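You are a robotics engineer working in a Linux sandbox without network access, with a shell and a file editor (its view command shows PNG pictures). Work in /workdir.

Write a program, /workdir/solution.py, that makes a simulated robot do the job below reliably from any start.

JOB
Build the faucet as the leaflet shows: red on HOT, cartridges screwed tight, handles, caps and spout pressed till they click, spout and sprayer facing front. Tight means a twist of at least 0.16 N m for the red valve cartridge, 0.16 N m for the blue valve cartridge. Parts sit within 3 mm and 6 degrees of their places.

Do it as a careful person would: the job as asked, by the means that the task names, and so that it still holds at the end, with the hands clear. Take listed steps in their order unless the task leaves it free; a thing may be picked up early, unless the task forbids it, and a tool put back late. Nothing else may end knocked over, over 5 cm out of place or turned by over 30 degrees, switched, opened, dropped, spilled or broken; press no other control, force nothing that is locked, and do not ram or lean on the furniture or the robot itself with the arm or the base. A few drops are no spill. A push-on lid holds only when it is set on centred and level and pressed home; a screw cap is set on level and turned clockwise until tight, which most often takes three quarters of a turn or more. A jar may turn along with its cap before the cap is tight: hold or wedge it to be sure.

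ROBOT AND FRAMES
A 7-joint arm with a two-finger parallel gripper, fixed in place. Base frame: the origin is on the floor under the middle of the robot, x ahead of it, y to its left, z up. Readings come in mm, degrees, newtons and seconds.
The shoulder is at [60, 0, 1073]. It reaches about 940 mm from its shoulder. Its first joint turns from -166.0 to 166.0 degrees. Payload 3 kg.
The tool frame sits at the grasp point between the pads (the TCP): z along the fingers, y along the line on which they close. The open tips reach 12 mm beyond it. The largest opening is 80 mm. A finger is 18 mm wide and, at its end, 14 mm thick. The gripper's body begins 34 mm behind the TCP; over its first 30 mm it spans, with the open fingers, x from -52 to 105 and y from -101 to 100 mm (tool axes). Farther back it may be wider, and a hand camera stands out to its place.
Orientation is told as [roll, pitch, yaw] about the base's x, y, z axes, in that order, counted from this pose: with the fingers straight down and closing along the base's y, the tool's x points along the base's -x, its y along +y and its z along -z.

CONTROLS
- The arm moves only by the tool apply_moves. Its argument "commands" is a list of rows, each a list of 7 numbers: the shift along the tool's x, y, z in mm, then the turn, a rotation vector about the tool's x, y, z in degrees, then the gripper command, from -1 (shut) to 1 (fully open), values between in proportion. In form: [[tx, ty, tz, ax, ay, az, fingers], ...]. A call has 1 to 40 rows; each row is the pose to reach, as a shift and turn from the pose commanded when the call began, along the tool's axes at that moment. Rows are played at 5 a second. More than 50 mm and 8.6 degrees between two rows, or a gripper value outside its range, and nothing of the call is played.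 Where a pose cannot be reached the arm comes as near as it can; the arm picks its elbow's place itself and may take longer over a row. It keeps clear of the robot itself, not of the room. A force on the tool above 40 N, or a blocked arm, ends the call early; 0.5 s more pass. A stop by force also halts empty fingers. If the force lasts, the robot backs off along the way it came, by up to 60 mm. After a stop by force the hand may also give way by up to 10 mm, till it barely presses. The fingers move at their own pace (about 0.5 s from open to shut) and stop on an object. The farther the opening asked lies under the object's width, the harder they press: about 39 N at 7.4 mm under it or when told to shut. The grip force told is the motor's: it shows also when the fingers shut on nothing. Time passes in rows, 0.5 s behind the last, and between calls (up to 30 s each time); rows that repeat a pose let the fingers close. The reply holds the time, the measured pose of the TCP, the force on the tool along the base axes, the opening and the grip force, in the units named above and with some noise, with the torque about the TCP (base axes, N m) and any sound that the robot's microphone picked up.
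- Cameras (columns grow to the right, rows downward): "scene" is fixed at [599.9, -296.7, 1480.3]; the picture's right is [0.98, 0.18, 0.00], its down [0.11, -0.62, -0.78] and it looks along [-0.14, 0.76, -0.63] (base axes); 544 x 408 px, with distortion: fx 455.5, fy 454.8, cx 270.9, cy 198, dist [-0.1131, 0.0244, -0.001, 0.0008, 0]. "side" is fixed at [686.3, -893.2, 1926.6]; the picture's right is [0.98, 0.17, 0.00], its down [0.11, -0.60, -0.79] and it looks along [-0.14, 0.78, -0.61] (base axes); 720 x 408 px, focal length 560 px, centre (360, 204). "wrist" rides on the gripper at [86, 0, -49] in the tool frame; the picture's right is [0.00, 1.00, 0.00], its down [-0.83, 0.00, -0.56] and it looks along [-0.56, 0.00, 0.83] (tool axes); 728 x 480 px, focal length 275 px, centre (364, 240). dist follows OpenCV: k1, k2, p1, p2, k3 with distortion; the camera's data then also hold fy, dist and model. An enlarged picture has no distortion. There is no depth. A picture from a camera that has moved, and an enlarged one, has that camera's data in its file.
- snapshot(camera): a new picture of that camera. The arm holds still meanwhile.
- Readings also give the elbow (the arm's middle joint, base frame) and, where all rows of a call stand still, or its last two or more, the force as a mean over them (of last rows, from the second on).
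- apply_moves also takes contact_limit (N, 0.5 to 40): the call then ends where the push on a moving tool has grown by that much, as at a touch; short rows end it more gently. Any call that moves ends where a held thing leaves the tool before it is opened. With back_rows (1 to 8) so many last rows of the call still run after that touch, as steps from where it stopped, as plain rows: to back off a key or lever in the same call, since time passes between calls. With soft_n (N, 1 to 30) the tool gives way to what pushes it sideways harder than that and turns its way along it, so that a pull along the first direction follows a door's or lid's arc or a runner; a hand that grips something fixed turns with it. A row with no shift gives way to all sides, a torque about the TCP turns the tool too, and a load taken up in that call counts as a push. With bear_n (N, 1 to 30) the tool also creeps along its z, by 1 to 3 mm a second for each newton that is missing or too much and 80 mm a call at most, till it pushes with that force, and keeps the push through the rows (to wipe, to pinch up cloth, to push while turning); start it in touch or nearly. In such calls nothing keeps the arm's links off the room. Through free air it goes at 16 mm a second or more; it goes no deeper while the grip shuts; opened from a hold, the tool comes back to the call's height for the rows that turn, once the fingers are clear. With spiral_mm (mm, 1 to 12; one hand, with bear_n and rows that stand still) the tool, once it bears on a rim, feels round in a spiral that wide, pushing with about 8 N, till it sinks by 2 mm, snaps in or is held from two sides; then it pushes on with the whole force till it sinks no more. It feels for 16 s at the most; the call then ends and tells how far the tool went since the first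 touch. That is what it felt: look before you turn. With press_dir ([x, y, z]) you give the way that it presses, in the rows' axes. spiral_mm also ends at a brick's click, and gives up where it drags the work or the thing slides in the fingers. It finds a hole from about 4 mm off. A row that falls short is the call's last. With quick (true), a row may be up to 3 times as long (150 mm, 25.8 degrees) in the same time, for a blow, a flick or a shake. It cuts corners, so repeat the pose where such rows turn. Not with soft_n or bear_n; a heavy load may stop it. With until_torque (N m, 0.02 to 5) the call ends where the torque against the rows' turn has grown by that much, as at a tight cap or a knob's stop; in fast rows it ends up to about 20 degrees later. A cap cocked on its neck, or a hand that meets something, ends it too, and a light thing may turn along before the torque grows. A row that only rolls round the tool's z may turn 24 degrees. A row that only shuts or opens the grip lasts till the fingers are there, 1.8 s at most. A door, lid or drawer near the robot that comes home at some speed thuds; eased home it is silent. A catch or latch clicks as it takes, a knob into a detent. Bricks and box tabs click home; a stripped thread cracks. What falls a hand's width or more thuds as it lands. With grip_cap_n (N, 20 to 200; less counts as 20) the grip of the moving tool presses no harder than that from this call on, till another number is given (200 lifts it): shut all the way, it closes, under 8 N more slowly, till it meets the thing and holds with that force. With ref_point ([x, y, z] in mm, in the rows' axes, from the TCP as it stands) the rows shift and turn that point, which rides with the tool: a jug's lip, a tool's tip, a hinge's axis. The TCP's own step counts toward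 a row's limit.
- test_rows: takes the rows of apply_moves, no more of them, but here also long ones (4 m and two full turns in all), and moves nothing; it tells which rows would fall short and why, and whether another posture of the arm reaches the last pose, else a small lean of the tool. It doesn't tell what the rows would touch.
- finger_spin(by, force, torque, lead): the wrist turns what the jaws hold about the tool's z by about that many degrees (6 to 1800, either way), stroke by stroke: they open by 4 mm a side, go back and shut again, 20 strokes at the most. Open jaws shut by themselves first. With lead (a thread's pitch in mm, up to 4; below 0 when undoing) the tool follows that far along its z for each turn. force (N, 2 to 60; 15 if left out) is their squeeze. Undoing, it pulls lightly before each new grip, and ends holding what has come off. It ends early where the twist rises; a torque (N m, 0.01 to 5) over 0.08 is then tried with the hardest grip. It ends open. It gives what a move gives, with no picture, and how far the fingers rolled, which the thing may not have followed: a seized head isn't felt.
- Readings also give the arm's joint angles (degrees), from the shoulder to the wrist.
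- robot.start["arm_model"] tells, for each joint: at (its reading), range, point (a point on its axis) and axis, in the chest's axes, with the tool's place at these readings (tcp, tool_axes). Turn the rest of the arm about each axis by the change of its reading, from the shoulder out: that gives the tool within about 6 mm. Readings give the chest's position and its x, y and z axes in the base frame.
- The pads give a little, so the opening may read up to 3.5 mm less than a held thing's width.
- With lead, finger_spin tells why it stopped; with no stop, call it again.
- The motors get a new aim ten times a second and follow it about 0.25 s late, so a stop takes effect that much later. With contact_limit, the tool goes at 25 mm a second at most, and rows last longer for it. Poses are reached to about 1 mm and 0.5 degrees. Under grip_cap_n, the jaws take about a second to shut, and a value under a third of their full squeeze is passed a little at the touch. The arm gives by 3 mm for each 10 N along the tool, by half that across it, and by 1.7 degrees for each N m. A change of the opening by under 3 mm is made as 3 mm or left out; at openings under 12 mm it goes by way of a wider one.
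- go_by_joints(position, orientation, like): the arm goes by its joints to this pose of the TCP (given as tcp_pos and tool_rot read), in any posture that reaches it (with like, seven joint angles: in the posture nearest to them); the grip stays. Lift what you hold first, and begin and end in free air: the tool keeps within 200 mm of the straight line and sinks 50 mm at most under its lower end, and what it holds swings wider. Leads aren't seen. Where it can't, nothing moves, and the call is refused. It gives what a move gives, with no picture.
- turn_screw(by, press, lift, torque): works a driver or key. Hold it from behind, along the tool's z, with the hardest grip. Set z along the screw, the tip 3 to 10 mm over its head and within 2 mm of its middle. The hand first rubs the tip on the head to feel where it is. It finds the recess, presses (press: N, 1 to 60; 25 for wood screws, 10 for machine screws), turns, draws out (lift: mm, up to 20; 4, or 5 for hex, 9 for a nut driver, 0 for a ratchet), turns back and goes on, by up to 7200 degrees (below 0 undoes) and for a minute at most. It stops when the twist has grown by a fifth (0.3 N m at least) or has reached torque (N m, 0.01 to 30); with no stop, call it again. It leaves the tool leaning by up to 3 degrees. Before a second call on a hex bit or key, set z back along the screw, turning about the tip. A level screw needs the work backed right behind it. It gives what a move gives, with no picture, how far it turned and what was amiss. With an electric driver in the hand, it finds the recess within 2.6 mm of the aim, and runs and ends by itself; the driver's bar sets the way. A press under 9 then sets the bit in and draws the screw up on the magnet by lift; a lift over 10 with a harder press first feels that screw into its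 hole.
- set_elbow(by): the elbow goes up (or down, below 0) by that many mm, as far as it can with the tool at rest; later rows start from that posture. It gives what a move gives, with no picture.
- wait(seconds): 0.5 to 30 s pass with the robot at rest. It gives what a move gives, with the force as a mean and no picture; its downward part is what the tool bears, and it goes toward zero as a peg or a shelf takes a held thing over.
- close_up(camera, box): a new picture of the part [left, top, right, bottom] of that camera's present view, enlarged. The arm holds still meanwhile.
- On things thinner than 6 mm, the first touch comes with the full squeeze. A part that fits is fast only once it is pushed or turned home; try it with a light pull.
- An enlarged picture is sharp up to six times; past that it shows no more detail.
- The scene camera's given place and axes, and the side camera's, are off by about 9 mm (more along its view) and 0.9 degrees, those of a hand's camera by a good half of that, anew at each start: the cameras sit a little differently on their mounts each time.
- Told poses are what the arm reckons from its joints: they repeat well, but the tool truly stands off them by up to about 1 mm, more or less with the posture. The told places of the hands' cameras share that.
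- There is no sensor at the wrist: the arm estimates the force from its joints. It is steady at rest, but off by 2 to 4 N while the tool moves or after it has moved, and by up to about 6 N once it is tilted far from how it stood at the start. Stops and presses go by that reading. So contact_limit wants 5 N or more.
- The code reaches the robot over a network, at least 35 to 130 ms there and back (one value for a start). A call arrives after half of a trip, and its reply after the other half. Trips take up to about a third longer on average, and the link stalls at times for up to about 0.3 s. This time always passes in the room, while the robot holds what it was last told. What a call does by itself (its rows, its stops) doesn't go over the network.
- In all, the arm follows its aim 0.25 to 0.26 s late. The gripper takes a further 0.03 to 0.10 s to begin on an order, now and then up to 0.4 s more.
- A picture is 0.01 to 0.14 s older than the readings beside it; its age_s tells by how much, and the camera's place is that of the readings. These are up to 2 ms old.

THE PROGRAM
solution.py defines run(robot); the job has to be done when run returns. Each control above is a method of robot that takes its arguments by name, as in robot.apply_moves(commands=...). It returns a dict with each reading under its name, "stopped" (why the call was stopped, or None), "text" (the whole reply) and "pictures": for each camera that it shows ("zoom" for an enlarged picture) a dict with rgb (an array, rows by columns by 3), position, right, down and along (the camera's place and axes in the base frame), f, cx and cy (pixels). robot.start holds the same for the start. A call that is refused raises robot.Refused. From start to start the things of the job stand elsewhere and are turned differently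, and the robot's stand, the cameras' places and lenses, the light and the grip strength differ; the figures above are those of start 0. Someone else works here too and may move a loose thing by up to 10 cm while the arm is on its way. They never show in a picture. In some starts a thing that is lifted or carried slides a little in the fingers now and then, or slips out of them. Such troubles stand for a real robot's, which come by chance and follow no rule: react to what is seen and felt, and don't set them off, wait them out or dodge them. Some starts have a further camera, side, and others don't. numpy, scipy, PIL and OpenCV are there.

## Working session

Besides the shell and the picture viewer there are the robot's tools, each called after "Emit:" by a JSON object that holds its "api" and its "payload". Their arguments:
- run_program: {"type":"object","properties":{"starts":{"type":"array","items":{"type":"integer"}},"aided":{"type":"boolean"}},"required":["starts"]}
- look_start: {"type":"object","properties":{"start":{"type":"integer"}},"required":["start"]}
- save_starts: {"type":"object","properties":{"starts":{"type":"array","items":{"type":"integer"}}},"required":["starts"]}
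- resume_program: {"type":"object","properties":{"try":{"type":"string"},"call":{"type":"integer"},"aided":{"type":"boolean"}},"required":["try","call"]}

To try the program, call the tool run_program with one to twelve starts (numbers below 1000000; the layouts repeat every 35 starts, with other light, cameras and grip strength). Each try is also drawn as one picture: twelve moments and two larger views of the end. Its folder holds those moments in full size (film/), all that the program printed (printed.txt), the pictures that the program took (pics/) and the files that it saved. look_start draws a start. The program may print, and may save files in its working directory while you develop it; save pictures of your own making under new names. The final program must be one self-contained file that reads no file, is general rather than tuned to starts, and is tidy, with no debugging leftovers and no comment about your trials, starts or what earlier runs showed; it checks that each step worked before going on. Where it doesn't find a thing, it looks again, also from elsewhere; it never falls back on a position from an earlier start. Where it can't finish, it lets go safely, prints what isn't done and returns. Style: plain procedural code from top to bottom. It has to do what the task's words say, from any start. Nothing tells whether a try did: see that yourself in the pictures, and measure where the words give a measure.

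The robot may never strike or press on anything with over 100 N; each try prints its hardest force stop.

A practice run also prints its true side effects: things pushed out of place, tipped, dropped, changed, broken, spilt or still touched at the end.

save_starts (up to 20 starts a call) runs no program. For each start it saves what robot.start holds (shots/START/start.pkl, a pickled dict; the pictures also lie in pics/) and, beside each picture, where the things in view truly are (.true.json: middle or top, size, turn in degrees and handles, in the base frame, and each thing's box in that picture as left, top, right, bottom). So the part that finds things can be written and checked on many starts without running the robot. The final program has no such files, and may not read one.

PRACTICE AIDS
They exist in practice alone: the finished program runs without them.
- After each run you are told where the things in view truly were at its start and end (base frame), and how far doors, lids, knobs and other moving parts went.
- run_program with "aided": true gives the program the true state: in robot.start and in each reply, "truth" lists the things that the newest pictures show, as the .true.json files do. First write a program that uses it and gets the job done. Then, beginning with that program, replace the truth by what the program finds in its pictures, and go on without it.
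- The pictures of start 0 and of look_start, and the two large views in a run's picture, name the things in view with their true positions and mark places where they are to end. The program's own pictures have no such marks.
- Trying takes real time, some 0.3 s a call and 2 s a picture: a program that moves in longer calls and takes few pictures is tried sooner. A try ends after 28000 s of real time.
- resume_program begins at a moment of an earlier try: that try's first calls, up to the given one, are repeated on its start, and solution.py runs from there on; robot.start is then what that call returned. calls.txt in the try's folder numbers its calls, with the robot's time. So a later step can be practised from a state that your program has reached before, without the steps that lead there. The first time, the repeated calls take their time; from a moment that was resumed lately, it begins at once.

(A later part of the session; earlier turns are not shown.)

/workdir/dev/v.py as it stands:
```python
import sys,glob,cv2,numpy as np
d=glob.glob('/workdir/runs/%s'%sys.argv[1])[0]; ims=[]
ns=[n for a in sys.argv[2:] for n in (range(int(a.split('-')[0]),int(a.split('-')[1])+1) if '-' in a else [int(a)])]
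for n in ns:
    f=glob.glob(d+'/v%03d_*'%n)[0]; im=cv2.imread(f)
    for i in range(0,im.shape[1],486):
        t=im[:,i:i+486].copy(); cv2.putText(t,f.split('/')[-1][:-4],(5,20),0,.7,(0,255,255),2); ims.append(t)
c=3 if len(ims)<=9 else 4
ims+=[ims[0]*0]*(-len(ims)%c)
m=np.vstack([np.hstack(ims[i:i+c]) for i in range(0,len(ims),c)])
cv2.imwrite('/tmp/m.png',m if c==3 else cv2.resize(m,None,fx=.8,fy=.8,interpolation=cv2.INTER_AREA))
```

```bash
cd /workdir && python3 dev/s.py 23 | cut -c1-600; L=$(grep -n '===== sprayer' runs/023_start29/log.txt | cut -d: -f1); sed -n "$L,$((L+60))p" runs/023_start29/log.txt | cut -c1-200
```

```text
023_start15 t 778.3 END cpu 45 
  [spout collar -35 L409] v075_inspect 0.75 t24
023_start23 t 760.0 END cpu 45 
023_start24 t 771.4 END cpu 45 
023_start25 t 859.7 END cpu 67 
  [blue cartridge 65 L86] v011_inspect 0.83 t82 | plan blue cartridge c249 lean8 stage | v014_inspect 0.82 t90 | plan blue cartridge c80 lean45 final
  [valve cover 65 L209] v041_seated 0.35 t0
  [red handle -135 L259] sunk 6.4/15.6
  [spout -35 L487] sunk 26.7/24.4 | sunk 26.3/24.4
023_start26 t 895.1 END cpu 69 
  [blue cartridge 65 L87] v011_inspect 0.82 t86 | plan blue cartridge c77 lean41 final | sunk 7.6/9.5
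  [valve cover -135 L142] v029_seated 0.40 t0
  [blue handle 65 L277] v049_confirm 0.08 t1 | !! the blue handle is no longer where it was seen | SURVEY | sunk 13.5/15.6
  [spout -35 L498] sunk 23.0/24.4 | sunk 23.1/24.4 | sunk 23.2/24.4
023_start27 t 795.9 END cpu 53 
  [sprayer 140 L478] v093_inspect 0.36 t2 | SURVEY
023_start28 t 804.7 END cpu 44 
  [red handle -135 L217] sunk 3.0/15.6
  [spout collar -35 L396] sunk 41.5/43.5
023_start29 t 2117.9 END cpu 402 Stopped: the sprayer is not to be seen. Not done: sprayer
  [red handle -135 L220] v040_confirm 0.02 t0 | !! the red handle is no longer where it was seen | SURVEY
  [sprayer 140 L509] !! the sprayer slipped out of the fingers | SURVEY | v099_inspect 0.35 t87 | SURVEY | SURVEY | SURVEY | SURVEY | SURVEY | !! the sprayer is not to be seen | SURVEY | v100_inspect 0.36 t87 | plan sprayer c131 lean31 stage | v102_confirm 0.33 t89 | hold 15.1/7.4 | v103_hold 0.32 t94 | hold 22.0/0.9 | v107_hold 0.36 t1 | v109_hold 0.32 t1 | v110_inspect 0.10 t7 | SURVEY | SURVEY | SURVEY | SURVEY | SURVEY | !! the sprayer is not to be seen | SURVEY | SURVEY | SURVEY | SURVEY | SURVEY | SURVEY | !! the sprayer is not to be seen | SURVEY | SURVEY | SURVEY | SURVEY | SURVEY | SU
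023_start31 t 982.1 END cpu 80 
  [valve cover -135 L151] !! there is no clear way for the hand | SURVEY | plan valve cover c88 lean30 final | !! there is no clear way for the hand | SURVEY
  [valve cover 65 L266] v043_seated 0.31 t0
  [blue handle 65 L352] !! the blue handle slipped out of the fingers | SURVEY | v057_inspect 0.67 t90 | plan blue handle c63 lean30 final
023_start33 t 1053.0 END cpu 77 
  [valve cover -135 L134] !! there is no clear way for the hand | SURVEY | !! there is no clear way for the hand | SURVEY | !! there is no clear way for the hand | SURVEY
  [red handle -135 L329] v045_inspect 0.05 t59 | SURVEY
  [blue cap 65 L491] sunk 6.0/5.5
  [spout collar -35 L535] sunk 9.1/43.5
  [spout -35 L577] !! the spout slipped out of the fingers | SURVEY
023_start34 t 804.4 END cpu 47 
  [blue handle 65 L271] sunk 14.1/15.6
  [spout collar -35 L407] v075_inspect 0.84 t29 | plan spout collar c59 lean29 final
023_start41 t 902.6 END cpu 82 
  [red cartridge -135 L41] v001_inspect 0.86 t84 | sunk 7.8/9.5
  [valve cover -135 L146] room inf 183.5144874564372 | SWING spout 120 184 | room 171.85650912741403 244.315737751785 | plan valve cover c172 lean53 final | v029_confirm 0.35 t0 | hold 6.6/0.6 | hold 4.1/0.3
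  [spout collar -35 L439] v081_inspect 0.87 t25
  [sprayer 140 L525] sunk 21.5/25.7
===== sprayer 140 756.1
      . apply 2  t 757.8 [462.2, 471.3, 1049.4] F [0.3, 0.2, 0.8] w 80.1 j [ 75  15 -28 105   8  62 -11] [-1 62 -6]  
      . apply 14  t 761.2 [624.4, 249.9, 957.5] F [0.4, 1.5, 1.1] w 80.1 j [ 57  23 -36 110  17  52 -11] [ 0 51  0]  
   elbow aside 61
      . set_e 0 {'by': 150} t 762.4 [624.2, 250.2, 957.2] F [0.6, 1.3, 0.7] w 80.1 j [ 47  21 -25 110  11  51  -7] [ 0 51  0]  ['out of reach, approached as far as the arm can: row 1']
      . apply 18  t 766.8 [685.2, 203.1, 943.1] F [0.5, 1.4, 1.3] w 80.1 j [  20   28   -6   99   21   58 -111] [ -18   57 -109]  
   v095_inspect.jpg sprayer score 0.58 foot [656.5 265.3 752.5] tilt 0.3 [0.01 0.   1.  ]
   PLAN sprayer cost 4 grip [ 0.  0. 98.] w27 lean 0 final
      . apply 2  t 768.5 [684.9, 203.3, 942.7] F [0.4, 1.3, 1.1] w 38.5 j [  20   28   -6   99   21   58 -111] [ -18   57 -109]  
      . apply 15  t 772.2 [657.2, 265.1, 895.6] F [0.2, 0.2, 0.6] w 38.5 j [ 41  32 -19 103  14  48 -29] [  0  47 -21]  
   v096_confirm.jpg sprayer score 0.64 foot [658.2 266.5 752.4] tilt 0.7
      . apply 2  t 773.4 [657.1, 265.7, 880.3] F [-0.5, 1.4, 1.1] w 38.5 j [ 41  33 -19 103  14  47 -30] [  0  46 -21]  
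      . apply 8 {'contact_limit': 9} t 775.6 [656.7, 265.1, 850.1] F [0.0, 2.7, 0.6] w 38.5 j [ 41  36 -19 103  16  44 -31] [  0  43 -21]  
   v097_confirm.jpg sprayer score 0.62 foot [657.4 266.1 752.8] tilt 0.4
      . apply 2  t 776.9 [656.9, 264.7, 850.6] F [0.0, 2.4, 0.7] w 24.4 j [ 41  36 -19 103  16  44 -31] [  0  43 -21]  
      . apply 7  t 778.9 [656.4, 265.8, 900.8] F [0.2, 1.0, -1.4] w 24.4 j [ 42  31 -20 103  14  49 -29] [  0  48 -21]  
   hold moved [1.2 0.8]
   v098_hold.jpg sprayer score 0.61 foot [656.6 265.6 802.7] tilt 0.2
   placing cost 4.0 lean 0
      . apply 28  t 782.2 [441.1, 212.6, 923.6] F [0.5, 0.9, 0.8] w 0.0 j [ 49  -5 -20 149  -3  36 -38] [  0  36 -40] stopped in row 12: the held thing left the tool; the commanded pose is now the mea
TROUBLE the sprayer slipped out of the fingers
      . apply 2  t 783.4 [441.1, 212.5, 923.7] F [0.4, 0.6, 0.8] w 12.0 j [ 49  -5 -20 149  -3  36 -38] [  0  36 -40]  
      . apply 6  t 785.2 [441.3, 212.5, 984.1] F [0.4, 1.2, 0.0] w 12.0 j [ 48 -13 -19 146  -6  46 -36] [  0  46 -40]  
      . apply 5  t 786.9 [440.8, 212.6, 1043.4] F [-0.5, 0.2, -1.1] w 12.0 j [ 47 -18 -17 142  -6  56 -35] [  0  56 -40]  
      . apply 2  t 788.3 [440.5, 212.6, 1044.1] F [-0.8, 0.2, -0.8] w 79.8 j [ 47 -18 -17 142  -6  56 -35] [  0  56 -40]  
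      . apply 12  t 791.3 [464.4, 114.8, 1089.5] F [0.8, 0.1, -0.4] w 79.8 j [ 34 -24 -16 140  -7  64   6] [ 0 63  0]  
      . apply 9  t 793.8 [342.9, 311.6, 1089.9] F [1.5, 0.3, 0.2] w 79.8 j [ 50 -23  -2 139  -1  64   1] [ 0 64  0]  
      . apply 10  t 796.5 [134.4, 413.9, 1089.8] F [0.6, 0.3, 0.5] w 79.8 j [ 68 -24  11 140   5  63  -4] [ 0 63  0]  
      . apply 7  t 798.8 [223.9, 527.4, 1059.3] F [-0.8, 2.2, 0.8] w 79.8 j [ 62   2  11 118   0  60   0] [ 0 60  0]  
      . apply 9  t 801.4 [394.8, 439.2, 1059.6] F [0.8, 1.2, 0.2] w 79.8 j [ 51   2   2 118   0  60   0] [ 0 60  0]  
      . apply 9  t 803.9 [524.1, 297.9, 1060.8] F [0.9, 1.6, 0.1] w 79.8 j [ 40   1  -7 119   0  60   0] [ 0 60  0]  
body [412.7 463.5 752.8] [  0.   -0.  144.8] board [348. 440. 753.] [  0.    0.  -45.8]
  thing sprayer [402. 135. 769.] tilt 87 0.46
      . apply 16  t 813.4 [369.3, 122.1, 898.0] F [0.3, 1.2, 1.1] w 79.8 j [ 35 -18 -16 168  -9  30   6] [-1 30 -1]  
      . apply 17  t 817.5 [427.7, 72.0, 886.0] F [0.9, 1.9, 0.4] w 79.8 j [  64  -12  -60  158    7   32 -112] [ -25   35 -125]  
   elbow aside -61
      . set_e 0 {'by': 150} t 819.0 [427.6, 71.9, 885.9] F [0.1, 2.0, 1.1] w 79.8 j [  42   -8  -35  158   18   34 -120] [ -25   35 -125]  ['out of reach, approached as far as the arm can: row 1']
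   v099_inspect.jpg sprayer score 0.35 foot [450.8 192.5 766.1] tilt 87.1 [-0.64 -0.77  0.05]
      . apply 23  t 824.4 [413.2, 163.1, 1090.0] F [0.5, 0.7, -0.4] w 79.8 j [ 17 -29   7 145   4  64  -3] [ 0 64  0]  
      . apply 9  t 826.9 [273.5, 326.3, 1089.9] F [1.6, 1.2, 1.0] w 79.8 j [ 35 -30  20 144  11  66  -9] [ 0 65  0]  
      . apply 9  t 829.5 [68.1, 389.9, 1089.8] F [0.0, 0.6, 1.5] w 79.8 j [ 54 -34  32 144  18  67 -15] [ 0 64  0]  
   elbow aside 104
      . set_e 0 {'by': 150} t 830.9 [68.2, 389.8, 1089.7] F [-0.5, 1.7, 0.9] w 79.8 j [ 80 -29   8 145   4  64  -4] [ 0 64  0]  ['out of reach, approached as far as the arm can: row 1']
      . apply 9  t 833.5 [224.2, 526.7, 1059.9] F [-0.7, 2.1, 0.6] w 79.8 j [ 69   2   4 118   0  60   0] [ 0 60  0]  
      . apply 9  t 836.0 [394.9, 440.1, 1059.3] F [0.0, 1.9, 0.5] w 79.8 j [ 57   2  -4 119   0  60   0] [ 0 60  0]  
      . apply 9  t 838.5 [525.1, 299.0, 1059.4] F [0.9, 1.6, 2.2] w 79.8 j [ 46   2 -13 118   1  60  -1] [ 0 60  0]  
body [412.7 463.5 752.8] [  0.   -0.  144.8] board [348. 440. 753.] [  0.    0.  -45.8]
      . apply 7  t 845.9 [434.0, 250.0, 1089.5] F [-0.7, 0.2, 1.0] w 79.8 j [ 51 -19 -16 135  -6  63   5] [ 0 62  0]  
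      . apply 11  t 848.8 [243.5, 409.9, 1090.4] F [-0.1, 1.2, 0.9] w 79.8 j [ 65 -18   0 135   0  63   0] [ 0 63  0]  
      . apply 10  t 851.7 [-1.2, 446.4, 1089.8] F [1.2, 0.4, 0.8] w 79.8 j [ 82 -18  15 134   5  64  -4] [ 0 63  0]  
      . apply 10  t 854.6 [224.2, 527.9, 1059.4] F [-0.1, 0.6, -1.0] w 79.8 j [ 67   1   6 119   0  60   0] [ 0 60  0]  
      . apply 8  t 856.9 [395.0, 440.3, 1059.3] F [-0.5, 1.3, 0.4] w 79.8 j [ 55   2  -3 118   0  60   0] [ 0 60  0]  
      . apply 10  t 859.7 [525.2, 298.9, 1060.5] F [0.1, 0.0, -0.1] w 79.8 j [ 44   2 -11 118   0  60   0] [ 0 60  0]  
body [412.7 463.5 752.8] [  0.   -0.  144.8] board [348. 440. 753.] [  0.    0.  -45.8]
      . apply 10  t 867.6 [465.2, 114.3, 1090.3] F [0.8, 0.9, 1.0] w 79.8 j [ 33 -24 -16 140  -7  64   6] [ 0 63  0]  
      . apply 10  t 870.4 [341.5, 311.7, 1090.5] F [0.8, 0.3, 2.1] w 79.8 j [ 50 -23  -2 140  -1  64   1] [ 0 64  0]  
      . apply 9  t 872.9 [134.7, 413.7, 1089.5] F [-0.1, 0.4, 0.5] w 79.8 j [ 68 -23  11 140   5  63  -4] [ 0 63  0]  
      . apply 7  t 875.0 [224.7, 527.3, 1060.5] F [1.4, -0.9, 0.2] w 79.8 j [ 62   2  11 118   0  60   0] [ 0 60  0]  
      . apply 9  t 877.6 [394.3, 439.0, 1059.3] F [0.4, 1.4, 0.4] w 79.8 j [ 51   1   2 119   0  60   0] [ 0 60  0]  
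      . apply 9  t 880.1 [525.0, 298.5, 1060.0] F [-0.1, 1.0, 0.4] w 79.8 j [ 40   1  -7 118   0  60   0] [ 0 60  0]  
body [412.7 463.5 752.8] [  0.   -0.  144.8] board [348. 440. 753.] [  0.    0.  -45.8]
```

View /workdir/runs/023_start29/film.png

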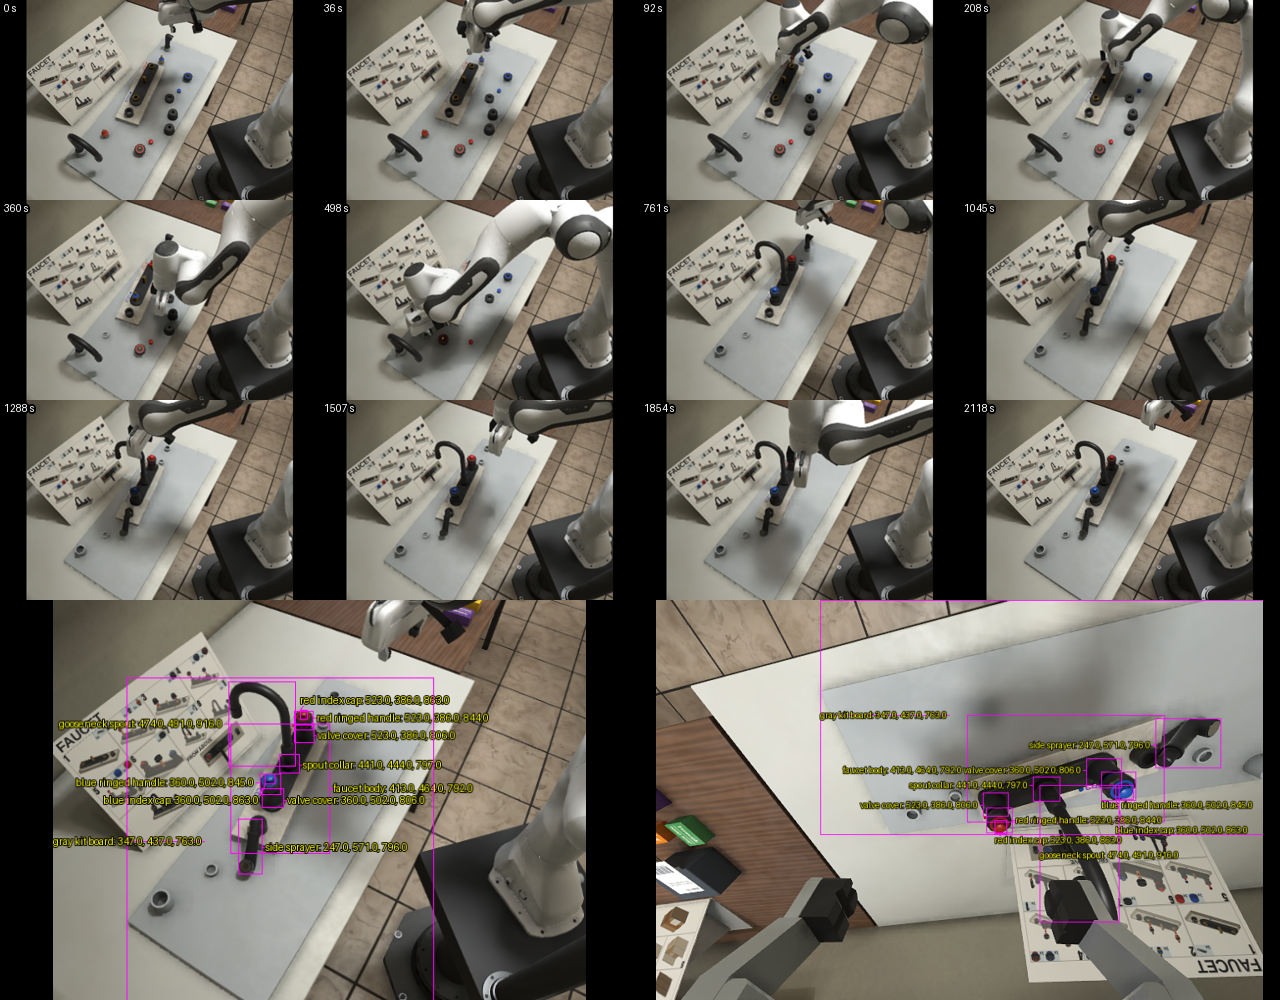

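```bash
cd /workdir && L=$(grep -n 'v100_inspect' runs/023_start29/log.txt | cut -d: -f1); sed -n "$((L-4)),$((L+58))p" runs/023_start29/log.txt | cut -c1-200; rm -f /tmp/m.png; python3 dev/v.py 023_start29 99-110
```

```text
      . apply 16  t 951.9 [370.8, 121.2, 898.8] F [-0.3, 1.6, 0.3] w 79.8 j [ 35 -18 -16 168 -10  30   6] [ 0 30  0]  
      . apply 16  t 955.9 [426.5, 70.2, 885.5] F [0.1, 1.0, -0.4] w 79.8 j [  67  -14  -63  159    5   32 -111] [ -27   35 -125]  
   elbow aside -70
      . set_e 0 {'by': 150} t 957.2 [426.6, 70.6, 885.1] F [-0.9, 1.4, -0.6] w 79.8 j [  52   -9  -46  158   15   32 -118] [ -27   35 -125]  ['out of reach, approached as far as the arm can: row 1']
   v100_inspect.jpg sprayer score 0.36 foot [450.3 191.7 766.7] tilt 87.3 [-0.65 -0.76  0.05]
   PLAN sprayer cost 131 grip [-4.2  1.1 67.5] w27 lean 31 stage [298. 544. 775.] [ 0.  0. -5.]
      . apply 2  t 972.4 [426.5, 70.7, 885.3] F [-0.5, 1.5, -1.0] w 38.7 j [  52   -9  -46  158   15   33 -118] [ -27   35 -126]  
      . apply 16  t 976.2 [402.9, 117.3, 812.2] F [1.0, 0.9, 1.1] w 38.7 j [  67   10  -49  158   97   33 -118] [ -97   26 -111]  
   v101_confirm.jpg sprayer score 0.45 foot [450.4 191.6 766.4] tilt 87.2
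      . apply 2  t 977.4 [402.8, 125.4, 800.2] F [0.5, 1.0, 0.9] w 38.7 j [  67   14  -47  157  102   34 -120] [-103   25 -115]  
      . apply 8 {'contact_limit': 9} t 979.5 [406.8, 139.4, 774.4] F [0.9, 0.3, 0.4] w 38.7 j [  67   22  -44  154  108   40 -122] [-109   26 -119]  
   v102_confirm.jpg sprayer score 0.33 foot [448.9 190.5 767.6] tilt 88.7
      . apply 2  t 980.9 [406.7, 139.4, 774.4] F [0.6, 0.4, 0.5] w 24.2 j [  67   22  -44  154  108   40 -122] [-109   26 -119]  
      . apply 7  t 982.9 [407.9, 139.8, 823.4] F [1.3, 1.2, -0.8] w 24.2 j [  69    8  -48  157   96   30 -114] [ -98   24 -106]  
   hold moved [15.1  7.4]
   v103_hold.jpg sprayer score 0.32 foot [459.3 197.4 827.6] tilt 94.1
   placing cost 35.0 lean 67
      . apply 40  t 993.0 [297.9, 544.0, 1025.0] F [1.0, 0.0, -1.5] w 23.9 j [ 34  34  59 109 -85 105 -44] [ 65  84 -49]  
      . apply 4  t 994.4 [295.2, 544.7, 904.0] F [-0.3, 1.3, 0.4] w 23.9 j [ 40  47  52 108 -91 104 -35] [ 67  79 -40]  
   elbow aside -134
      . set_e 0 {'by': 150} t 995.9 [295.7, 544.6, 905.0] F [0.3, 0.3, -0.6] w 23.9 j [ 60  36  27 108 -78  90 -36] [ 67  79 -40]  ['out of reach, approached as far as the arm can: row 1']
   site moved [0. 0. 0.] 0
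   body stays 0.42 [0.5 0.2]
   hold moved [2.1 2.4]
   v105_hold.jpg sprayer score 0.44 foot [294.9 545.3 827.5] tilt 2.5
   aim 14.7 2.5 37.0
      . apply 2  t 997.5 [296.2, 544.0, 889.5] F [1.1, 1.0, -1.2] w 23.9 j [ 62  38  25 107 -80  91 -35] [ 69  80 -38]  
   site moved [-0.22  0.67  0.  ] 1.0
   hold moved [22.   0.9]
   v107_hold.jpg sprayer score 0.36 foot [294.5 545.7 790.6] tilt 0.8
   aim 22.6 0.9 38.0
      . apply 3  t 999.1 [300.2, 544.5, 911.9] F [1.1, -0.4, -0.2] w 23.9 j [ 61  36  26 107 -78  92 -37] [ 68  81 -40]  
   site moved [0. 0. 0.] 0
   body stays 0.41 [0.8 0.2]
   hold moved [3.  1.1]
   v109_hold.jpg sprayer score 0.32 foot [301.  544.6 812.9] tilt 0.9
   aim 1.3 0.9 37.0
      . apply 2  t 1000.6 [299.2, 545.1, 920.5] F [0.7, 0.2, 0.5] w 23.9 j [ 61  35  26 107 -78  91 -38] [ 68  81 -42]  
      . apply 2  t 1001.6 [298.8, 545.3, 915.0] F [1.9, 0.3, 0.2] w 23.9 j [ 61  35  26 107 -78  91 -38] [ 68  81 -41]  
      . apply 5  t 1003.3 [298.7, 545.3, 902.9] F [0.9, 0.3, -1.3] w 23.9 j [ 61  37  26 107 -78  91 -37] [ 68  80 -40]  
   miss [-0.2  0.1]
      . apply 21 {'contact_limit': 6} t 1008.1 [299.3, 545.0, 870.3] F [-0.3, -0.6, -0.5] w 23.9 j [ 62  41  25 106 -80  90 -35] [ 68  79 -38]  
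   sunk to -3.8 of 25.7
      . apply 2  t 1009.3 [299.2, 545.1, 870.4] F [-0.3, -0.6, 0.2] w 39.0 j [ 62  41  25 106 -80  90 -35] [ 68  79 -38]  
      . apply 5  t 1010.9 [259.1, 558.1, 886.0] F [2.1, 0.2, 0.0] w 39.0 j [ 65  40  26 104 -77  94 -35] [ 65  83 -39]  
      . apply 2  t 1012.3 [258.9, 558.1, 886.0] F [2.1, 0.1, 0.0] w 80.1 j [ 65  40  26 104 -77  94 -35] [ 65  83 -39]  
      . apply 28  t 1018.7 [284.3, 513.1, 975.9] F [0.9, 0.1, -1.7] w 80.1 j [ 36  10  31 122  -7  49   5] [ 0 49  0]  
      . apply 19  t 1023.2 [334.3, 548.3, 976.5] F [-1.2, 1.6, 0.7] w 80.1 j [  23   23   44  110  -19   55 -110] [   0   52 -123]  
   elbow aside -70
      . set_e 0 {'by': 150} t 1024.3 [333.9, 548.5, 976.0] F [-1.4, 1.2, 0.9] w 80.1 j [  32   20   34  110  -14   54 -114] [   0   52 -123]  ['out of reach, approached as far as the arm can: row 1']
   v110_inspect.jpg sprayer score 0.10 foot [306.3 545.7 771. ] tilt 6.7 [-0.08  0.09  0.99]
      . apply 25  t 1030.1 [407.7, 198.1, 1089.4] F [0.5, 2.0, -0.8] w 80.1 j [  5 -29  22 143  12  65 -20] [  0  64 -10]  
      . apply 4  t 1031.5 [413.6, 164.1, 1089.6] F [1.1, 2.1, -0.8] w 80.1 j [  1 -31  22 144  12  65 -10] [ 0 64  0]  
   elbow aside 67
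      . set_e 0 {'by': 150} t 1032.7 [413.6, 164.3, 1089.7] F [0.7, 2.1, 0.2] w 80.1 j [ 13 -29  11 144   6  64  -5] [ 0 64  0]  ['out of reach, approached as far as the arm can: row 1']
      . apply 9  t 1035.3 [273.0, 326.3, 1090.0] F [0.3, 0.4, 0.2] w 80.1 j [ 31 -31  23 144  13  66 -11] [ 0 64  0]  
   elbow aside 73
      . set_e 0 {'by': 150} t 1036.5 [273.3, 326.0, 1089.7] F [1.2, 0.3, -1.0] w 80.1 j [ 45 -29  10 144   6  65  -5] [ 0 64  0]  ['out of reach, approached as far as the arm can: row 1']
      . apply 9  t 1039.0 [67.4, 389.5, 1090.1] F [0.2, 1.1, -0.4] w 80.1 j [ 63 -32  24 144  13  66 -11] [ 0 64  0]  
   elbow aside 75
      . set_e 0 {'by': 150} t 1040.2 [68.5, 389.2, 1089.9] F [0.1, 0.8, 0.0] w 80.1 j [ 77 -30  11 145   6  64  -5] [ 0 64  0]  ['out of reach, approached as far as the arm can: row 1']
      . apply 9  t 1042.8 [223.2, 528.4, 1060.5] F [1.5, 0.1, 1.7] w 80.1 j [ 66   2   7 118   0  60   0] [ 0 60  0]  
      . apply 9  t 1045.4 [394.7, 440.1, 1059.5] F [-0.3, 0.3, 1.0] w 80.1 j [ 54   2  -1 118   0  60   0] [ 0 61  0]  
```

View /tmp/m.png

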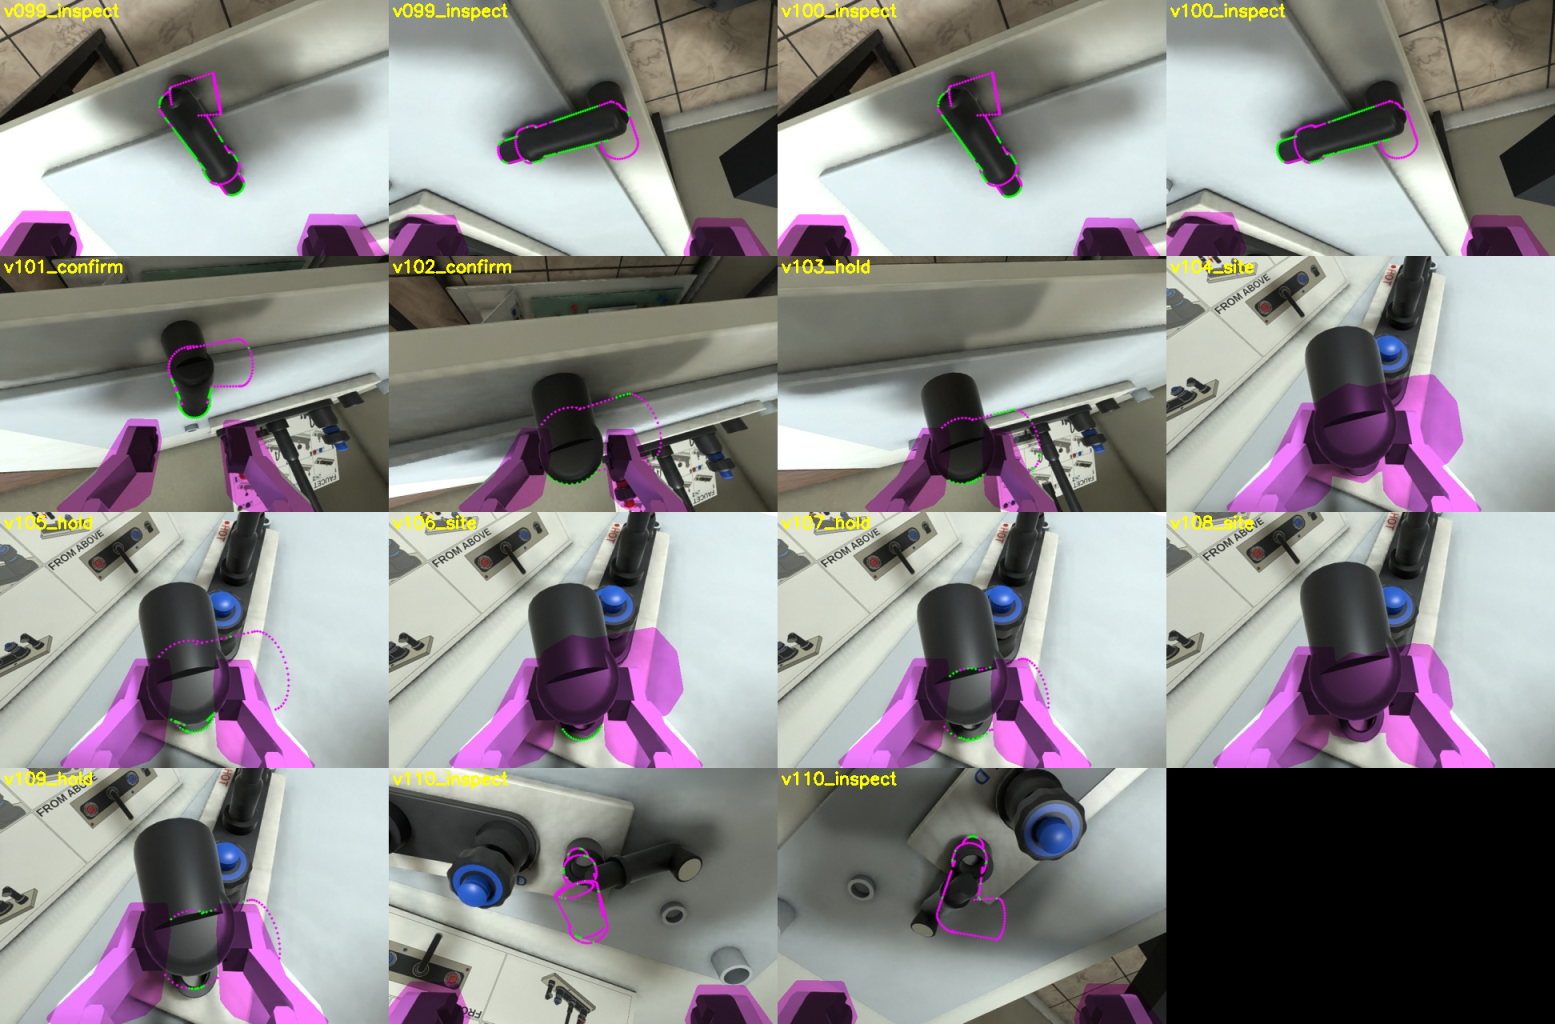

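```bash
cd /workdir && grep -h 'inspect.jpg sprayer' runs/02[123]_*/log.txt | awk '{printf "%s ", $4}'; echo; rm -f /tmp/m.png; python3 dev/v.py 023_start27 93-98; sed -n 134,150p runs/023_start33/log.txt | cut -c1-200; grep -n 'PLAN valve\|TROUBLE' runs/023_start33/log.txt runs/023_start31/log.txt | cut -c1-150
```

```text
0.56 0.58 0.55 0.56 0.57 0.66 0.68 0.59 0.57 0.52 0.56 0.58 0.59 0.50 0.59 0.53 0.59 0.57 0.56 0.56 0.51 0.57 0.36 0.56 0.55 0.58 0.35 0.36 0.10 0.53 0.58 0.57 0.57 
===== valve cover -135 373.9
      . apply 2  t 375.3 [639.0, 479.5, 860.9] F [-0.5, -1.7, -2.3] w 79.9 j [35 51  6 72 -6 58 17] [ 0 57 14]  
      . apply 21  t 380.3 [180.9, 632.3, 931.3] F [-0.3, -0.8, -1.6] w 79.9 j [ 55  23  24 117 -18  28  13] [ 0 27  0]  
      . apply 18  t 384.6 [208.7, 752.6, 994.8] F [-0.3, -1.6, -0.2] w 79.9 j [73 47 10 59 -8 74 92] [ 0 74 89]  
   v021_inspect.jpg valve cover score 0.62 foot [205.  752.  751.2] tilt 0.0 [0. 0. 1.]
   rival red handle 0.11
   rival blue handle 0.09
   rival spout collar 0.27
   PLAN valve cover cost 57 grip [-0.5  2.  26.7] w43 lean 15 final
      . apply 2  t 388.1 [208.7, 752.5, 995.0] F [-0.4, -1.6, -0.1] w 55.1 j [73 47 10 60 -8 74 92] [ 0 74 89]  
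TROUBLE there is no clear way for the hand
      . apply 2  t 390.1 [208.7, 752.5, 995.0] F [-0.4, -1.5, 0.0] w 67.0 j [73 47 10 60 -8 74 92] [ 0 74 89]  
      . apply 6  t 392.1 [204.7, 728.2, 1055.2] F [-1.2, -0.4, 0.9] w 67.0 j [72 39 11 65 -7 77 92] [ 0 76 89]  
      . apply 2  t 393.1 [204.8, 728.3, 1055.2] F [-1.1, -0.4, 0.7] w 79.9 j [72 39 11 65 -7 77 92] [ 0 76 89]  
      . apply 23  t 398.3 [470.5, 180.0, 1091.0] F [-0.6, -0.3, 0.4] w 79.9 j [ 40 -19 -15 135  -6  63   5] [ 0 63  0]  
      . apply 11  t 401.3 [313.6, 371.7, 1090.2] F [2.1, -0.8, -0.6] w 79.9 j [ 57 -18  -1 135   0  63   0] [ 0 63  0]  
      . apply 11  t 404.2 [77.8, 449.4, 1090.6] F [2.8, 0.1, -0.1] w 79.9 j [ 74 -18  13 135   5  63  -4] [ 0 63  0]  
runs/023_start33/log.txt:142:   PLAN valve cover cost 57 grip [-0.5  2.  26.7] w43 lean 15 final
runs/023_start33/log.txt:144:TROUBLE there is no clear way for the hand
runs/023_start33/log.txt:170:   PLAN valve cover cost 60 grip [-0.5  2.  26.7] w43 lean 13 final
runs/023_start33/log.txt:172:TROUBLE there is no clear way for the hand
runs/023_start33/log.txt:200:   PLAN valve cover cost 64 grip [-0.3  1.1 21.8] w43 lean 23 final
runs/023_start33/log.txt:213:TROUBLE there is no clear way for the hand
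runs/023_start33/log.txt:248:   PLAN valve cover cost 45 grip [ 0.   0.  29.5] w43 lean 0 final
runs/023_start33/log.txt:291:   PLAN valve cover cost 29 grip [ 0.   0.  29.5] w43 lean 0 final
runs/023_start33/log.txt:591:TROUBLE the spout slipped out of the fingers
runs/023_start31/log.txt:159:   PLAN valve cover cost 77 grip [ 0.   3.1 26.4] w43 lean 23 final
runs/023_start31/log.txt:161:TROUBLE there is no clear way for the hand
runs/023_start31/log.txt:187:   PLAN valve cover cost 88 grip [-1.4  5.1 28.1] w43 lean 30 final
runs/023_start31/log.txt:200:TROUBLE there is no clear way for the hand
runs/023_start31/log.txt:233:   PLAN valve cover cost 43 grip [ 0.4 -1.3 29.4] w43 lean 8 final
runs/023_start31/log.txt:276:   PLAN valve cover cost 40 grip [ 0.   0.  29.5] w43 lean 0 final
runs/023_start31/log.txt:373:TROUBLE the blue handle slipped out of the fingers
```

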